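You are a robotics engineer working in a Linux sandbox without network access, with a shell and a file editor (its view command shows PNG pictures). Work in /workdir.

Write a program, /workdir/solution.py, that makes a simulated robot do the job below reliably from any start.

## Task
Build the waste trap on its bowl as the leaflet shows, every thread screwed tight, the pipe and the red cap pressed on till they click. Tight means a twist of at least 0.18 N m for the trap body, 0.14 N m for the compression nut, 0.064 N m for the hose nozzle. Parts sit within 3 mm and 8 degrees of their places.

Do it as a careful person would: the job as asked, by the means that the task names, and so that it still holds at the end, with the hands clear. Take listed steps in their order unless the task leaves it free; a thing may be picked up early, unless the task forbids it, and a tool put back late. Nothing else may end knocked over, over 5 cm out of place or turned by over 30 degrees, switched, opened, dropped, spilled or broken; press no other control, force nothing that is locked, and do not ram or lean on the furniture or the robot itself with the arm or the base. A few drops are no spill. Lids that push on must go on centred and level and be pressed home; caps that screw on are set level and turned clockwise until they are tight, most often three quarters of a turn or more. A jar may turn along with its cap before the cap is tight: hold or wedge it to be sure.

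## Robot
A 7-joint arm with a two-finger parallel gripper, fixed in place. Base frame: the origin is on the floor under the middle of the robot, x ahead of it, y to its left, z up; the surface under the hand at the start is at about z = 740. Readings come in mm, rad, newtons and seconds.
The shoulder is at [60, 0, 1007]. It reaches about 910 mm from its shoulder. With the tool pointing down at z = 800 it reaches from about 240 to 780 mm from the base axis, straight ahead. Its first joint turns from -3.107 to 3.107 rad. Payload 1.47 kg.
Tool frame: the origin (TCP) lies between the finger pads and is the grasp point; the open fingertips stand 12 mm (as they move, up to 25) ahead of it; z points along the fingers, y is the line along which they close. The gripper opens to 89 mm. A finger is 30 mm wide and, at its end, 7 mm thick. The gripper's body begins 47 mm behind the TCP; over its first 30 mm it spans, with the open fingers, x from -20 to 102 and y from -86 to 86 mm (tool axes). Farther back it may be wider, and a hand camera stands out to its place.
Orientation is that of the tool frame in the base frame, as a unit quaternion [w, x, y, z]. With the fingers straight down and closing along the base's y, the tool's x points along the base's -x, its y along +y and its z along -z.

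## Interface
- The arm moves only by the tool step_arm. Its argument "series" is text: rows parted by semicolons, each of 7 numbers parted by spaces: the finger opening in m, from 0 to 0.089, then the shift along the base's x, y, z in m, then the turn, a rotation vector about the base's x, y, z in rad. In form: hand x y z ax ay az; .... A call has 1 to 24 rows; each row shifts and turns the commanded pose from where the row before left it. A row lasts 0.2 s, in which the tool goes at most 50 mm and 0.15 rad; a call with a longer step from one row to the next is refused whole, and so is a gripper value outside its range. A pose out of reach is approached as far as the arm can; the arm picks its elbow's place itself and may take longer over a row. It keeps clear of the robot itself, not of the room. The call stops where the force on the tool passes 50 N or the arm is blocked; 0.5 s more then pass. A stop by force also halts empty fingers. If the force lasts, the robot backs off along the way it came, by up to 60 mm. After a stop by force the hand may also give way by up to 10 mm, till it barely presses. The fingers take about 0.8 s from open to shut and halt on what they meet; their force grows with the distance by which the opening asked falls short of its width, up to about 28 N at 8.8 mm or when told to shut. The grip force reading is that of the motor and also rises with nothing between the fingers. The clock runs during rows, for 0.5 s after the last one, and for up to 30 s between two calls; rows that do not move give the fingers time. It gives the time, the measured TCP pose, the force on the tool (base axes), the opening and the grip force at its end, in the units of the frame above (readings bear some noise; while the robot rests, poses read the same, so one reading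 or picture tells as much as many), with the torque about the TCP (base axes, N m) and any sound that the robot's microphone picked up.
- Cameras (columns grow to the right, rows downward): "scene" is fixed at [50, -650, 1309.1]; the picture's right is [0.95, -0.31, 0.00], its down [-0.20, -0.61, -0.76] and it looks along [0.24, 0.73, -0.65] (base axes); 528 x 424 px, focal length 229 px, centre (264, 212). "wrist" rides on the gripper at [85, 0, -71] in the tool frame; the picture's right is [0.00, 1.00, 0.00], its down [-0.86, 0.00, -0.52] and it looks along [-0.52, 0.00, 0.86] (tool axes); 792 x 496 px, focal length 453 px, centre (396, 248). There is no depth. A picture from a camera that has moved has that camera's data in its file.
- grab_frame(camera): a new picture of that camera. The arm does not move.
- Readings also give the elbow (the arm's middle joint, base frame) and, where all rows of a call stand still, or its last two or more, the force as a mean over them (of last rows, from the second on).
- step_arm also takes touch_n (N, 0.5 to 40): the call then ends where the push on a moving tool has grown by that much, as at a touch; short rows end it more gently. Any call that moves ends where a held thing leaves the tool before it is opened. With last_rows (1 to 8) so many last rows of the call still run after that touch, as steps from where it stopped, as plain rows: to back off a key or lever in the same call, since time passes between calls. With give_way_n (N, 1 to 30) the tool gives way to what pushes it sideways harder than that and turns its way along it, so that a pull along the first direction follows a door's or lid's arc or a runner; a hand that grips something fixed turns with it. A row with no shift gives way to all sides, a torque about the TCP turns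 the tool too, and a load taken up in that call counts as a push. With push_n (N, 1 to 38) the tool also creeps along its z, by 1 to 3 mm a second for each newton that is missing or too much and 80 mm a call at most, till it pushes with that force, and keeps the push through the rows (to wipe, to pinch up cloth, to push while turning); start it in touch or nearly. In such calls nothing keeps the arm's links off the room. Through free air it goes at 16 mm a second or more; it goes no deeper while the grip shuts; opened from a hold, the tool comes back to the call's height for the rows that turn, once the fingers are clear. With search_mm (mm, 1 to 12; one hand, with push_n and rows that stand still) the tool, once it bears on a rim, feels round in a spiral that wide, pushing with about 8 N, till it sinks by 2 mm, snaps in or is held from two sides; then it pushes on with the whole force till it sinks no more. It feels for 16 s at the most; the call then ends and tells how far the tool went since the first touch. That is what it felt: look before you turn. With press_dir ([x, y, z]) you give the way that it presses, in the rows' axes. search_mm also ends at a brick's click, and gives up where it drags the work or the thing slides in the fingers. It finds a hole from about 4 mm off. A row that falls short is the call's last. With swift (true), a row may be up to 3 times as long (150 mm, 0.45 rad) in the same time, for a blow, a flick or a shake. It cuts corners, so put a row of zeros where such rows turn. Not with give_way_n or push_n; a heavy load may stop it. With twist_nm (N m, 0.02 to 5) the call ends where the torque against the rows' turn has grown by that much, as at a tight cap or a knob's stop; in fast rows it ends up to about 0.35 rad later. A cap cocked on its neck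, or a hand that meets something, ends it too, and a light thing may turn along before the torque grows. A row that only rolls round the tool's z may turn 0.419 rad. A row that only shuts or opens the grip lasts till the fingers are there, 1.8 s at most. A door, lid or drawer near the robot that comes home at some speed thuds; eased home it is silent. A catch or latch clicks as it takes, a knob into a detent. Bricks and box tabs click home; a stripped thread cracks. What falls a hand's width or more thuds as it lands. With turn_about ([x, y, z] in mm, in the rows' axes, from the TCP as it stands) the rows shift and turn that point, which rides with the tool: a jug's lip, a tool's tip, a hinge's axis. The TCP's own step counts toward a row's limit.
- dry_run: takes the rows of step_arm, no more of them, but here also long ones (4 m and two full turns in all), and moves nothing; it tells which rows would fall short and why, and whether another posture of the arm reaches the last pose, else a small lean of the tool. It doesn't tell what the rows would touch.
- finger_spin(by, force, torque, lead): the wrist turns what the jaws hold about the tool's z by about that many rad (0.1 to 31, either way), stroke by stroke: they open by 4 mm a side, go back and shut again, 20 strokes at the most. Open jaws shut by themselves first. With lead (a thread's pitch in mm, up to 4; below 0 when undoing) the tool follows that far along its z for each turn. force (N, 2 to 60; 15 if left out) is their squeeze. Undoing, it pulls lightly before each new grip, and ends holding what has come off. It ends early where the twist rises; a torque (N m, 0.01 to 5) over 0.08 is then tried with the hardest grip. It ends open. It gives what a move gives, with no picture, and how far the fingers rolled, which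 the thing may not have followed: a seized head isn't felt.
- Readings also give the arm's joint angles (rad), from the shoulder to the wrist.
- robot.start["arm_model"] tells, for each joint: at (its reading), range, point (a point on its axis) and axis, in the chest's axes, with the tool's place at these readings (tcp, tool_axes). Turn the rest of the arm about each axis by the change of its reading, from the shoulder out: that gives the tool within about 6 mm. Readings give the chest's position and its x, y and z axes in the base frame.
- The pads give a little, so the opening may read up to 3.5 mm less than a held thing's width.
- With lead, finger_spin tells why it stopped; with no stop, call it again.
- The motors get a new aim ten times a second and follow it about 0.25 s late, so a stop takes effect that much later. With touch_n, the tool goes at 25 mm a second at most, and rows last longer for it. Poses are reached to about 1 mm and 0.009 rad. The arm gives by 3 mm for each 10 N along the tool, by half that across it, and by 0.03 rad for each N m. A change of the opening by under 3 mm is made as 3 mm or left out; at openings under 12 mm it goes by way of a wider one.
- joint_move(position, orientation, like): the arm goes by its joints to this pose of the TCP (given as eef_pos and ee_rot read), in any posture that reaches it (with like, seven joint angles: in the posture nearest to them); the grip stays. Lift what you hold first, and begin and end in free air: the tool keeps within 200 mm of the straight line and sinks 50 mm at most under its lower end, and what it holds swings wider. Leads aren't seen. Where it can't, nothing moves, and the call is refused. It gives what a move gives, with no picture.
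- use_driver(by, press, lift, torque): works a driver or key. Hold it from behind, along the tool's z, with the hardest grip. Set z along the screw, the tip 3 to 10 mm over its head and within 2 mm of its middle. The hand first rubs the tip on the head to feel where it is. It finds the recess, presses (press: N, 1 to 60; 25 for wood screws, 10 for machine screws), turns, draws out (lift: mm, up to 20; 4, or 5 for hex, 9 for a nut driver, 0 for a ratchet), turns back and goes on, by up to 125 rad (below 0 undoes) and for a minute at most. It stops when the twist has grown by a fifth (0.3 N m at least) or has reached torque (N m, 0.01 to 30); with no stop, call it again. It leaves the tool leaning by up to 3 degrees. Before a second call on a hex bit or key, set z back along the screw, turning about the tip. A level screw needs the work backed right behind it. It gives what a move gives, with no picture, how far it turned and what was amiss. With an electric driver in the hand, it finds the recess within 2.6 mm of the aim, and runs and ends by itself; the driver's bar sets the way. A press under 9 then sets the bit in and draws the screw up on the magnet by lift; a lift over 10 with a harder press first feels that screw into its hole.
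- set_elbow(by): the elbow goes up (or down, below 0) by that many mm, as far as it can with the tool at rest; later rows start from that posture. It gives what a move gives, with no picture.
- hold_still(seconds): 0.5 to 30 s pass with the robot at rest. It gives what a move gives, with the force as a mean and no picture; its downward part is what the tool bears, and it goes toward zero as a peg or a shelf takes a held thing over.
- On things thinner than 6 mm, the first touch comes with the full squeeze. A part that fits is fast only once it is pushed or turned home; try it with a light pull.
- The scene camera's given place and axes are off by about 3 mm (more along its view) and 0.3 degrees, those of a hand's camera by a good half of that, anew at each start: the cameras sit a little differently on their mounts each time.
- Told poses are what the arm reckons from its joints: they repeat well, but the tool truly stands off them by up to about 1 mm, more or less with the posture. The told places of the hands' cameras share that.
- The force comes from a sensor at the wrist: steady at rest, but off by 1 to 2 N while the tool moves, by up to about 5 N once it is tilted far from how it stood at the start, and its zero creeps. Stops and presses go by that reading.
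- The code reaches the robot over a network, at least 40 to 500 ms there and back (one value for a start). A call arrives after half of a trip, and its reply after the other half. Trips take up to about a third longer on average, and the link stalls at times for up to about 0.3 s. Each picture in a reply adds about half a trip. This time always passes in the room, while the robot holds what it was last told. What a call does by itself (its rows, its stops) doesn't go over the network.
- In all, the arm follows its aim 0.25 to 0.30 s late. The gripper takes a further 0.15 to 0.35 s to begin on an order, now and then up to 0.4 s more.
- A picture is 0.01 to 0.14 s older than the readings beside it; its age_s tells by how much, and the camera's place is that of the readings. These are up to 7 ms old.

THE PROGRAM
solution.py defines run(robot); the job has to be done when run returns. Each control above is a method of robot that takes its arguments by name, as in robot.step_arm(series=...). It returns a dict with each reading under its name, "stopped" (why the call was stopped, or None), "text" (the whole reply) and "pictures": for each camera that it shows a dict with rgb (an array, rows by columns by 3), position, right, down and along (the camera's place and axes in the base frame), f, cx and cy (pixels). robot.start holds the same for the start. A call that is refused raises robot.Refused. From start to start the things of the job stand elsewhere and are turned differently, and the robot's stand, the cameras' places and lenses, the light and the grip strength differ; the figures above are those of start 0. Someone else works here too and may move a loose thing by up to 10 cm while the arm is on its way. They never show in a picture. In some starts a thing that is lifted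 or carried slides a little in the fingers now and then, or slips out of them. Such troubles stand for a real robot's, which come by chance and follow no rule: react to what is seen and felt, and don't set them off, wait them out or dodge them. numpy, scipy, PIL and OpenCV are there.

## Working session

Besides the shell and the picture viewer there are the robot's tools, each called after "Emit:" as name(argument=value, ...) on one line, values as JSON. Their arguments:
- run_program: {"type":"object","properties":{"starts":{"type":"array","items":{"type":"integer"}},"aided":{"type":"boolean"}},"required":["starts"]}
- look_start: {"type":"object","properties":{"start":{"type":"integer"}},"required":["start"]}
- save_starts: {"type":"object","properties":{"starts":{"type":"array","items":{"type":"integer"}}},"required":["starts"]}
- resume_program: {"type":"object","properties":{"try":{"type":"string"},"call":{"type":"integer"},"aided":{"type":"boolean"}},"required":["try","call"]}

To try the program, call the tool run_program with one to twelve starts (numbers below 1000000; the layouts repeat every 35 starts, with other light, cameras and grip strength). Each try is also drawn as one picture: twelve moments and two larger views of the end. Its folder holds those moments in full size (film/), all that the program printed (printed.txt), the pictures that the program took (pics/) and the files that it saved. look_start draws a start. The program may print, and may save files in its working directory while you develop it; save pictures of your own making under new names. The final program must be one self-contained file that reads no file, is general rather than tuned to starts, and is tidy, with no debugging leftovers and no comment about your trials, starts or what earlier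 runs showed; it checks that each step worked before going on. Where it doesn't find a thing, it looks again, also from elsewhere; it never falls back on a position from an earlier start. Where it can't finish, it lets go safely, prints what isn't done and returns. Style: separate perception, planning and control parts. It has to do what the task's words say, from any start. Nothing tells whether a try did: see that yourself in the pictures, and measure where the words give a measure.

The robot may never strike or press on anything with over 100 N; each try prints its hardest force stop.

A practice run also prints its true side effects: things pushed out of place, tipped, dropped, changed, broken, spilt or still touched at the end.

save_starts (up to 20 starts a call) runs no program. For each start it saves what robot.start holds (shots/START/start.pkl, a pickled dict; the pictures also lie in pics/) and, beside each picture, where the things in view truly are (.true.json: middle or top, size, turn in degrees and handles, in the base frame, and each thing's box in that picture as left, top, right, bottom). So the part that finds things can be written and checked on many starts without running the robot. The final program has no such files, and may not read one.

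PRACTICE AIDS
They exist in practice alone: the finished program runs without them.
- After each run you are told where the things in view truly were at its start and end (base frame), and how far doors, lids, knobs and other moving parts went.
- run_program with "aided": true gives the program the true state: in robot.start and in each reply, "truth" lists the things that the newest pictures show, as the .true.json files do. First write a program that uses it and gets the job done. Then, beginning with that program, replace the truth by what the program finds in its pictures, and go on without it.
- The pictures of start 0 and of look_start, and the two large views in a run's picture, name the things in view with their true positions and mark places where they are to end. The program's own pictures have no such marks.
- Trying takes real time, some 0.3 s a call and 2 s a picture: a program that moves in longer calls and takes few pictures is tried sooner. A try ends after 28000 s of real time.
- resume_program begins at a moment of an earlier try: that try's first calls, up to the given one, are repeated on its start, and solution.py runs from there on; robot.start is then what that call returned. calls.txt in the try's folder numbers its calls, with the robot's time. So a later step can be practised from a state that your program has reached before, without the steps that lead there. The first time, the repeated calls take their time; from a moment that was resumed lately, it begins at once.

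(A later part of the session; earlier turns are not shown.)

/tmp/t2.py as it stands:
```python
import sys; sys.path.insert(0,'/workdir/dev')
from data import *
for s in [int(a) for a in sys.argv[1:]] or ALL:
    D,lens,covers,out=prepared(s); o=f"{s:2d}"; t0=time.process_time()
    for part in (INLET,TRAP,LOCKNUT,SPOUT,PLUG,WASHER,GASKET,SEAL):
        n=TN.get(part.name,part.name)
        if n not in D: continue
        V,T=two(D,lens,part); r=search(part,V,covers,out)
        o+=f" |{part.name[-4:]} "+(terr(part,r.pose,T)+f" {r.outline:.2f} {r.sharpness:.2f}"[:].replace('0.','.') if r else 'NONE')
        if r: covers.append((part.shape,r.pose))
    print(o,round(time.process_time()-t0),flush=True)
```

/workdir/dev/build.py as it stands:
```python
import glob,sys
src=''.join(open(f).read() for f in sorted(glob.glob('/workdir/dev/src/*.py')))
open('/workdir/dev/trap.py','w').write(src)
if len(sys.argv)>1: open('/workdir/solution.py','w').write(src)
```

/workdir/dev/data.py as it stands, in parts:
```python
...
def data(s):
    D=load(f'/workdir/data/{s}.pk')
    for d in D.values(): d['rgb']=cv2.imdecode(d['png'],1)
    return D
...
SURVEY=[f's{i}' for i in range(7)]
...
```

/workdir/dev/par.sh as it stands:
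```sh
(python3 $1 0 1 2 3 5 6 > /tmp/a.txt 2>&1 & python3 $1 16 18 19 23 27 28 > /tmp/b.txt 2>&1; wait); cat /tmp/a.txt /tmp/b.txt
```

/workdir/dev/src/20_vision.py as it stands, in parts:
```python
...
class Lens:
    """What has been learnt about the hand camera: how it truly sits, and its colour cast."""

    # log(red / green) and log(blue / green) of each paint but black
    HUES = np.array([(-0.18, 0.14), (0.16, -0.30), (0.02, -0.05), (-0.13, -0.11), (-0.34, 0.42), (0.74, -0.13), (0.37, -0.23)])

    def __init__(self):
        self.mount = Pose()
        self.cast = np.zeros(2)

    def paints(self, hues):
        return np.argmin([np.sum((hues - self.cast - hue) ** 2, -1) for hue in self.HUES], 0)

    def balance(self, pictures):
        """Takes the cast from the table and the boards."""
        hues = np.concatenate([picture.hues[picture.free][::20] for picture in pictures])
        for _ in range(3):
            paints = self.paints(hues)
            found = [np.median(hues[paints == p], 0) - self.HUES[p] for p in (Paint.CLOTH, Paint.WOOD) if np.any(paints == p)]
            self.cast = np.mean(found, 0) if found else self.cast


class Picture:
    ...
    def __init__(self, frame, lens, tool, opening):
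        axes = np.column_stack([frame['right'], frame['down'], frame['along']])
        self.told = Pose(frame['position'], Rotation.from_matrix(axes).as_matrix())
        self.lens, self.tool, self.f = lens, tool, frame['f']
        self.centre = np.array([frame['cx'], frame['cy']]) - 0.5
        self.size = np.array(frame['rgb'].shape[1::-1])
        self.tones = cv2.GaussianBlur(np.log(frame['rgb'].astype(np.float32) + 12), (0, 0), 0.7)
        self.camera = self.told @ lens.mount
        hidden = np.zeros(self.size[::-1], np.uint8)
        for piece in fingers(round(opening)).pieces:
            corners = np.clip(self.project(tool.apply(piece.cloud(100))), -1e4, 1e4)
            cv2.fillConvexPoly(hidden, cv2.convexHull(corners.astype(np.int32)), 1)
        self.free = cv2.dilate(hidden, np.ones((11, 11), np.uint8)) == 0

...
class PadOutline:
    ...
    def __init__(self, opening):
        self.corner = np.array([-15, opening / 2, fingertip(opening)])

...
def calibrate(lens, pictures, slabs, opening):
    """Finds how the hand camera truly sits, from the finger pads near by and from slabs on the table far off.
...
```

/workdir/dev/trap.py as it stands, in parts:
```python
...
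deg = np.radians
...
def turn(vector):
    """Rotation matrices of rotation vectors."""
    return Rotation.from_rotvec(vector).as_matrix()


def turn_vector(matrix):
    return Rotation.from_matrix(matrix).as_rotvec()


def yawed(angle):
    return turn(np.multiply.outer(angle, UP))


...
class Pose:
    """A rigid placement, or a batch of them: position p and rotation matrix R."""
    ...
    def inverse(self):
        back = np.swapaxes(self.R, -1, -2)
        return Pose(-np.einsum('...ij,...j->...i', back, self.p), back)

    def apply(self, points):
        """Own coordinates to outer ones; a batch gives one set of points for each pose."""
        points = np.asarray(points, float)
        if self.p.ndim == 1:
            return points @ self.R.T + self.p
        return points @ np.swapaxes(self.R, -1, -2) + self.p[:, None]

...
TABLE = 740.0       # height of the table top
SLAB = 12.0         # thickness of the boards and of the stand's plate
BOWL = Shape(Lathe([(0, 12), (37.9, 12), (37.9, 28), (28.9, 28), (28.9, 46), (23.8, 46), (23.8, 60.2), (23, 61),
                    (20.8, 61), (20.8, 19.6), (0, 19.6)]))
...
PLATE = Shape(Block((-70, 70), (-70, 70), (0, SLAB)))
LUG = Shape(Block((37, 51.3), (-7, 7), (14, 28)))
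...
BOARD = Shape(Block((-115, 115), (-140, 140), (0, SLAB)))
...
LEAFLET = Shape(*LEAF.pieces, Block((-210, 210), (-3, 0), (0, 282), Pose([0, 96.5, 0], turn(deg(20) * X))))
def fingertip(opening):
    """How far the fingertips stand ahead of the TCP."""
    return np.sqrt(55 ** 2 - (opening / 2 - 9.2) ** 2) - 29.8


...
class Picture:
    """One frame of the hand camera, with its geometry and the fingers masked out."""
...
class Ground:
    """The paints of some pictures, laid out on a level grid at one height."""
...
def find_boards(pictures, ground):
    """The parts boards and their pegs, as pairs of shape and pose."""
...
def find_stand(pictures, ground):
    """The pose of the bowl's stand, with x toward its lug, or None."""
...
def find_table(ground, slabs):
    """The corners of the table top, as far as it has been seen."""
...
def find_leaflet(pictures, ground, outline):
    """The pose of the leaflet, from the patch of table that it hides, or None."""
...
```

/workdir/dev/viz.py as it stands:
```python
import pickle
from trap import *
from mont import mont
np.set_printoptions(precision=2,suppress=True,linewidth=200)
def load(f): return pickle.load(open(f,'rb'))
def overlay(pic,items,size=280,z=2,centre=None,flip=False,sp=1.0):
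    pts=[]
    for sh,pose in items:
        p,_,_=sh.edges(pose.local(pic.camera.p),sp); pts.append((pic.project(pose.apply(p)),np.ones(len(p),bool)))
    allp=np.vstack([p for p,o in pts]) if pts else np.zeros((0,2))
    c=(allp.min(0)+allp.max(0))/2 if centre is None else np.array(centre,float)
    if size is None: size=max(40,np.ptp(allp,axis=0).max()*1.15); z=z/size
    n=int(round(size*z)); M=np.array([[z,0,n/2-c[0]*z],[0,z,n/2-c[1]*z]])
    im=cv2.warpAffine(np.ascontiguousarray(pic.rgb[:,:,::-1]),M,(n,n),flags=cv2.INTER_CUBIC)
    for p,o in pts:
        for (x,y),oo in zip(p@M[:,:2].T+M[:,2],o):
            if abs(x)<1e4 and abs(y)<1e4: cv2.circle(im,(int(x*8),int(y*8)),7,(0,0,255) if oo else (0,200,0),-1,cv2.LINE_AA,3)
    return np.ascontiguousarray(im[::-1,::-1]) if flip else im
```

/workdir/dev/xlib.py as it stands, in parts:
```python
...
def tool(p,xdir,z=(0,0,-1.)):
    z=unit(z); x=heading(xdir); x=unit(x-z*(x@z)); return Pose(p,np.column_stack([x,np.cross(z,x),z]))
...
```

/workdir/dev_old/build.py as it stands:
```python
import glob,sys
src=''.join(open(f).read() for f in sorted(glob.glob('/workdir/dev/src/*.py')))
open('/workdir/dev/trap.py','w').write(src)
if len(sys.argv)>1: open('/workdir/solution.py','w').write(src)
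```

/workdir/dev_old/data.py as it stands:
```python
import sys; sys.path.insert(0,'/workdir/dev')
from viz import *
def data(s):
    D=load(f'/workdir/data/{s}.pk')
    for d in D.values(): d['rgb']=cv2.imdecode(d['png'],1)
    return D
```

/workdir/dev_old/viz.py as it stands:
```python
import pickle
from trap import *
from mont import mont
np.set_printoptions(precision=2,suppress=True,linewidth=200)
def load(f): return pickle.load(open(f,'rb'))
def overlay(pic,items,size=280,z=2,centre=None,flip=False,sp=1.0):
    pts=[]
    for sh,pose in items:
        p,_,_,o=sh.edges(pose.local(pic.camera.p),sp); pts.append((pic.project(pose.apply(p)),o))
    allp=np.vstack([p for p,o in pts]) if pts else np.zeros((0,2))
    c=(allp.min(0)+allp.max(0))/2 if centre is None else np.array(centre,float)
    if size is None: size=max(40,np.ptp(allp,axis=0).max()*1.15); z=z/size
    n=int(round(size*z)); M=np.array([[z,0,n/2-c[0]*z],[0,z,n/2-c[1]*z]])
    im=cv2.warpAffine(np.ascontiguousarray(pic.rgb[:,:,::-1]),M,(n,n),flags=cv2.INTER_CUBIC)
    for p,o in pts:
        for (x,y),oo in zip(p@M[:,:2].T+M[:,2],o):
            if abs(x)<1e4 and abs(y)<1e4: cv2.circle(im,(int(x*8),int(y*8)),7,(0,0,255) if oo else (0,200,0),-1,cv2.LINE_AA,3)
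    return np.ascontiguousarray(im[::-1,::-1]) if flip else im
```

```bash
cd /workdir; python3 - <<'E'
import sys; sys.path.insert(0,'/workdir/dev')
from data import *
for s in (0,5,9):
    st=load(f'/workdir/shots/{s}/start.pkl'); f=st['pictures']['wrist']; q=st['ee_rot']; T=Pose(st['eef_pos'],Rotation.from_quat([*q[1:],q[0]]).as_matrix())
    C=T.inverse()@Pose(f['position'],np.column_stack([f['right'],f['down'],f['along']])); print(C.p,C.R[:,2].round(5).tolist(),f['f'],f['cx'],f['cy'],f['position'],f['along'])
E
cat >> dev/data.py <<'E'
NOM=Pose([85,0,-71],Rotation.from_matrix(np.array([[0,1,0],[-0.8562,0,-0.5167],[-0.5167,0,0.8562]]).T).as_matrix())
def pics(D,keys,lens): 
    out=[]
    for k in keys:
        if k in D:
            d=D[k]; told=Pose(d['position'],Rotation.from_matrix(np.column_stack([d['right'],d['down'],d['along']])).as_matrix())
            p=Picture(d,lens,told@NOM.inverse(),d['w']); p.rgb=d['rgb']; out.append(p)
    return out
E
python3 /tmp/t.py
```

```text
[ 85.    1.2 -71.3] [-0.5167, -0.0001, 0.8562] 452.6 396.0 248.0 [ 298.3 -202.8 1129.1] [ 0.52 -0.   -0.86]
[ 84.9    1.03 -71.2 ] [-0.5163, 3e-05, 0.8564] 452.6 396.0 248.0 [ 186.9  234.9 1089.4] [ 0.52 -0.   -0.86]
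[ 84.1    0.83 -70.9 ] [-0.5159, -7e-05, 0.8567] 452.6 396.0 248.0 [ 331.7  204.4 1089.8] [ 0.52 -0.   -0.86]
 0  |  0.55 -0.9 | -1.40 -0.0 |  1.80  0.0 |  0.00 -0.0 453 [ 85.   0. -71.]
 1  |  0.00  0.0 | -1.60 -0.0 |  1.60 -0.0 |  0.60 -0.0 453 [ 85.  -0. -71.]
 2  |  0.60 -0.0 | -1.40 -0.0 |  0.96 -1.2 | -1.00  0.0 453 [ 85.   0. -71.]
 3  | -0.20 -0.0 | -1.54 -0.4 |  0.80  0.0 | -0.13  1.1 453 [ 85.   0. -71.]
 5  | -0.20 -0.0 | -1.80 -0.0 |  0.99 -0.8 | -0.20  0.0 453 [ 85.   0. -71.]
 6  |  0.61 -0.1 | -1.20  0.0 |  1.02  0.7 | -0.74  1.0 453 [ 85.   0. -71.]
16  |  0.80  0.0 | -0.60  0.0 |  0.60 -0.0 | -0.60  0.0 453 [ 85.   0. -71.]
18  |  0.20 -0.0 | -1.00 -0.0 |  1.40  0.0 |  0.47  1.2 453 [ 85.  -0. -71.]
19  |  2.58 -0.6 |  0.62  1.5 |  0.00  0.0 | -2.70 -1.7 453 [ 85.  -0. -71.]
23  |  0.29 -1.3 | -1.33 -1.0 |  1.60 -0.0 |  0.20 -0.0 453 [ 85.   0. -71.]
27  |  0.76 -0.0 | -0.80  0.0 |  1.40  0.0 | -0.15  0.2 453 [ 85.   0. -71.]
28  |  1.40  0.0 | -0.93  1.2 |  1.43 -0.4 | -0.60 -0.0 453 [ 85.   0. -71.]
```

```bash
cd /workdir; cat > /tmp/t3.py <<'E'
import sys; sys.path.insert(0,'/workdir/dev')
from data import *
for s in (1,19):
    D=data(s)
    for k,d in D.items():
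        told=Pose(d['position'],Rotation.from_matrix(np.column_stack([d['right'],d['down'],d['along']])).as_matrix()); T=told@NOM.inverse()
        print(s,k[:8].ljust(8),'base',T.p-d['p'],'tool',(T.p-d['p'])@d['R'],'rot',np.degrees(turn_vector(T.R@d['R'].T)))
E
python3 /tmp/t3.py | awk 'NR<=20 || NR>35'
```

```text
1 s0       base [1.09 1.06 0.26] tool [ 0.18 -1.52 -0.17] rot [-0.01  0.02  0.06]
1 s1       base [0.98 0.92 0.27] tool [ 0.64 -1.2   0.21] rot [0.09 0.02 0.01]
1 s2       base [0.93 1.14 0.54] tool [ 1.12 -1.05  0.31] rot [0.04 0.06 0.1 ]
1 s3       base [ 0.63  1.56 -0.02] tool [ 0.95 -1.04  0.91] rot [-0.07 -0.05  0.14]
1 s4       base [1.02 1.11 0.42] tool [1.38 0.19 0.71] rot [0.04 0.08 0.03]
1 s5       base [1.   1.26 0.14] tool [1.13 0.76 0.86] rot [-0.04  0.06  0.  ]
1 s6       base [0.32 0.92 0.75] tool [1.1  0.55 0.  ] rot [-0.01  0.01  0.06]
1 compress base [0.65 1.15 0.53] tool [1.24 0.45 0.53] rot [-0.05 -0.05 -0.  ]
1 compress base [0.89 1.01 0.3 ] tool [1.04 0.64 0.65] rot [-0.04  0.03  0.  ]
1 sealing  base [0.88 1.21 0.15] tool [1.09 0.49 0.91] rot [ 0.    0.03 -0.04]
1 trap bod base [0.42 1.44 0.52] tool [ 1.41 -0.07  0.72] rot [ 0.06 -0.07  0.03]
1 blanking base [0.76 1.46 0.44] tool [ 1.29 -0.86  0.71] rot [0.05 0.03 0.08]
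1 hose noz base [1.   0.9  0.22] tool [ 1.04 -0.42  0.78] rot [-0.07  0.07 -0.07]
1 inlet pi base [1.38 0.39 0.34] tool [1.24 0.06 0.79] rot [ 0.03  0.04 -0.11]
1 flat was base [1.41 1.06 0.53] tool [ 1.53 -0.61  0.82] rot [0.06 0.01 0.02]
1 stand    base [0.86 1.32 0.4 ] tool [ 1.37 -0.2   0.85] rot [0.01 0.06 0.09]
1 b0       base [0.9  0.97 0.16] tool [1.25 0.06 0.44] rot [0.04 0.01 0.05]
1 b1       base [0.98 1.   0.21] tool [ 0.11 -1.4  -0.2 ] rot [0.03 0.1  0.12]
1 b2       base [0.89 1.14 0.07] tool [ 0.05  1.44 -0.08] rot [ 0.06 -0.04  0.04]
1 b3       base [0.76 1.12 0.29] tool [ 1.35 -0.14 -0.27] rot [0.06 0.05 0.07]
19 stand    base [-0.97 -0.88  0.42] tool [ 0.03  1.25 -0.57] rot [-0.04 -0.05  0.08]
19 b0       base [-0.56 -0.12 -0.05] tool [-0.54 -0.06 -0.2 ] rot [ 0.06 -0.03 -0.02]
19 b1       base [-0.98 -0.39  0.26] tool [ 0.08  1.05 -0.26] rot [-0.03 -0.04  0.08]
19 b2       base [-0.81 -0.35 -0.03] tool [-0.08 -0.88  0.04] rot [-0.11 -0.09 -0.01]
19 b3       base [-0.5  -0.63 -0.02] tool [-0.67  0.44  0.01] rot [-0.07 -0.08  0.09]
```

```bash
cd /workdir
python3 - <<'E'
p='/workdir/dev/src/20_vision.py'
s=open(p).read()
s=s.replace("self.corner = np.array([-15, opening / 2, fingertip(opening)])","self.corner = np.array([-15.7, opening / 2 + 0.7, fingertip(opening) - 0.9])")
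s=s.replace('''    """What has been learnt about the hand camera: how it truly sits, and its colour cast."""
''','''    """What has been learnt about the hand camera: how it truly sits, and its colour cast."""

    DESIGN = Pose([85, 0, -71], turn(deg(-31.11) * Y) @ yawed(deg(90)))     # its place in the tool frame
''')
s=s.replace('''        self.mount = Pose()
        self.cast = np.zeros(2)
''','''        self.mount = Pose()
        self.cast = np.zeros(2)
        self.offsets = []

    def place(self, frame, tool):
        """The camera's told place, less the steady offset by which it differs from the arm's own reckoning."""
        axes = np.column_stack([frame['right'], frame['down'], frame['along']])
        self.offsets.append(frame['position'] - tool.apply(self.DESIGN.p))
        return Pose(frame['position'] - np.median(self.offsets, 0), Rotation.from_matrix(axes).as_matrix())
''')
s=s.replace('''        axes = np.column_stack([frame['right'], frame['down'], frame['along']])
        self.told = Pose(frame['position'], Rotation.from_matrix(axes).as_matrix())
        self.lens, self.tool, self.f = lens, tool, frame['f']
''','''        self.told = lens.place(frame, tool)
        self.lens, self.tool, self.f = lens, self.told @ lens.DESIGN.inverse(), frame['f']
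''')
open(p,'w').write(s)
E
python3 dev/build.py; cat >> dev/data.py <<'E'
def layout(D):
    lens=Lens(); P=pics(D,SURVEY,lens); lens.balance(P)
    G=Ground(P,TABLE+SLAB,[360,200],850); B=find_boards(P,G); S=find_stand(P,G)
    G0=Ground(P,TABLE,[360,200],850); out=find_table(G0,B+[(PLATE,S)]); L=find_leaflet(P,G0,out)
    sl=calibrate(lens,P,[b for b in B if b[0] is BOARD]+[(PLATE,S)],D['s0']['w'])
    return lens,P,sl,sl[-1][1],out,L
def prepared(s):
    D=data(s); f=f'/workdir/data/{s}.lay'
    if not os.path.exists(f):
        lens,P,B,S,out,L=layout(D); pickle.dump((lens,S,out,L),open(f,'wb')); print('   cal',s,lens.mount.p,np.degrees(turn_vector(lens.mount.R)),[round(p.p[2],1) for _,p in B])
    lens,S,out,L=load(f); return D,lens,[(LEAFLET,L),(BOWL,S),(LUG,S)],out
E
rm data/*.lay; python3 -c "
import sys; sys.path.insert(0,'dev')
from data import *
print(Lens.DESIGN.R-NOM.R)"; sh dev/par.sh /tmp/t2.py
```

```text
[[ 0. -0.  0.]
 [ 0.  0.  0.]
 [ 0.  0.  0.]]
   cal 0 [-0.64 -0.41 -1.22] [-0.21  0.02  0.07] [np.float64(740.9), np.float64(741.0), np.float64(739.5)]
 0 |pipe 1.5/0 .93 .57 |body 4.0/2 .96 .47 | nut 0.5/0 .92 .46 |sher 1.5/0 .95 .51 |ring 0.9/0 .82 .59 14
   cal 1 [-0.24  0.55  0.56] [-0.34 -0.05 -0.02] [np.float64(741.6), np.float64(740.6), np.float64(739.8)]
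 1 |pipe 1.1/-1 .94 .48 |body 1.9/0 .92 .41 | nut 1.1/0 .89 .43 |zzle 3.0/1 .90 .46 | cap 1.4/0 .95 .58 |sher 1.1/0 .91 .45 |sher 1.3/0 .85 .68 |ring 0.8/0 .76 .54 16
   cal 2 [-0.78  0.42 -0.35] [ 0.02  0.15 -0.08] [np.float64(741.4), np.float64(741.6), np.float64(740.2)]
 2 |pipe 1.9/1 .97 .57 |body 1.2/0 .96 .50 | nut 2.3/0 .95 .53 |zzle 0.7/0 .77 .53 | cap 0.7/-0 .95 .61 |sher 2.2/3 .93 .51 |sher 1.1/0 .91 .70 |ring 0.5/0 .80 .61 16
   cal 3 [-0.1  -0.98 -1.69] [-0.01 -0.12 -0.01] [np.float64(741.0), np.float64(740.3), np.float64(739.2)]
 3 |pipe 1.5/1 .98 .65 |body 1.4/0 .95 .64 | nut 3.0/1 .96 .55 |zzle 2.4/0 .96 .64 | cap 1.6/0 .94 .73 |sher 4.2/2 .94 .58 |sher 1.3/0 .93 .74 |ring 2.0/0 .89 .62 17
   cal 5 [-2.32  1.35  1.76] [ 0.02  0.13 -0.13] [np.float64(740.4), np.float64(740.3), np.float64(739.4)]
 5 |pipe 1.1/0 .94 .65 |body 1.5/0 .93 .55 | nut 2.0/0 .92 .53 |zzle 0.6/0 .90 .54 | cap 2.3/-4 .97 .67 |sher 1.7/0 .95 .55 |sher 0.7/0 .90 .74 |ring 0.7/0 .86 .63 17
   cal 6 [2.21 1.44 2.42] [-0.19 -0.07  0.05] [np.float64(739.7), np.float64(740.2), np.float64(739.3)]
 6 |pipe 1.5/1 .98 .66 |body 0.9/0 .97 .61 | nut 1.0/1 .93 .58 |zzle 0.9/0 .90 .59 | cap 1.0/9 .98 .63 |sher 1.3/0 .93 .53 |sher 0.6/0 .90 .77 |ring 1.2/0 .88 .62 17
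   cal 16 [ 0.52 -0.11  1.2 ] [0.03 0.05 0.17] [np.float64(740.2), np.float64(740.1), np.float64(739.9)]
16 |pipe 1.0/0 .94 .62 |body 1.4/0 .94 .52 | nut 1.6/-1 .95 .58 |zzle 1.0/0 .88 .57 | cap 0.6/0 .97 .73 |sher 1.0/0 .94 .56 |sher 1.0/0 .93 .75 |ring 1.2/0 .88 .62 15
   cal 18 [ 1.55 -0.6  -3.84] [ 0.15 -0.17  0.08] [np.float64(741.1), np.float64(740.9), np.float64(739.7)]
18 |pipe 2.6/0 .95 .61 |body 0.8/0 .95 .54 |zzle 1.8/0 .96 .59 | cap 1.0/0 .96 .72 |sher 1.5/0 .96 .52 |sher 1.5/0 .92 .73 |ring 1.6/0 .91 .60 13
   cal 19 [-1.56 -0.1   1.92] [-0.47  0.01 -0.04] [np.float64(741.9), np.float64(741.9), np.float64(740.6)]
19 |pipe 3.2/0 .98 .54 |body 3.2/1 .95 .54 | nut 5.8/2 .87 .45 |zzle 6.4/0 .94 .57 | cap 2.3/0 .97 .62 |sher 4.8/2 .85 .49 |sher 1.5/0 .89 .67 |ring 3.0/2 .85 .60 14
   cal 23 [ 0.03 -2.14 -1.62] [-0.06 -0.33  0.1 ] [np.float64(741.8), np.float64(741.9), np.float64(740.2)]
23 |pipe 2.7/-0 .98 .57 |body 4.2/1 .95 .51 | nut 3.6/0 .88 .54 |zzle 2.6/1 .90 .57 | cap 2.6/-5 .98 .71 |sher 3.8/2 .93 .55 |sher 1.5/0 .89 .74 |ring 2.2/0 .83 .60 15
   cal 27 [ 1.31 -1.7  -1.31] [-0.23  0.04 -0.02] [np.float64(741.4), np.float64(741.6), np.float64(740.1)]
27 |pipe 2.1/-1 .95 .52 |body 2.7/0 .96 .50 | nut 471.8/57 .82 .82 |zzle 1.5/0 .90 .48 | cap 7.6/-14 .95 .66 |sher 3.3/2 .95 .49 |sher 1.2/0 .86 .70 |ring 1.3/0 .82 .58 15
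   cal 28 [ 0.69  0.19 -0.  ] [-0.05  0.2  -0.04] [np.float64(740.5), np.float64(740.3), np.float64(738.7)]
28 |pipe 1.7/-0 .95 .59 |body 3.4/-0 .97 .55 | nut 3.2/6 .89 .50 |zzle 2.5/0 .89 .56 | cap 2.2/-0 .96 .63 |sher 2.0/0 .94 .54 |sher 1.4/0 .90 .75 |ring 1.8/0 .84 .64 14
```

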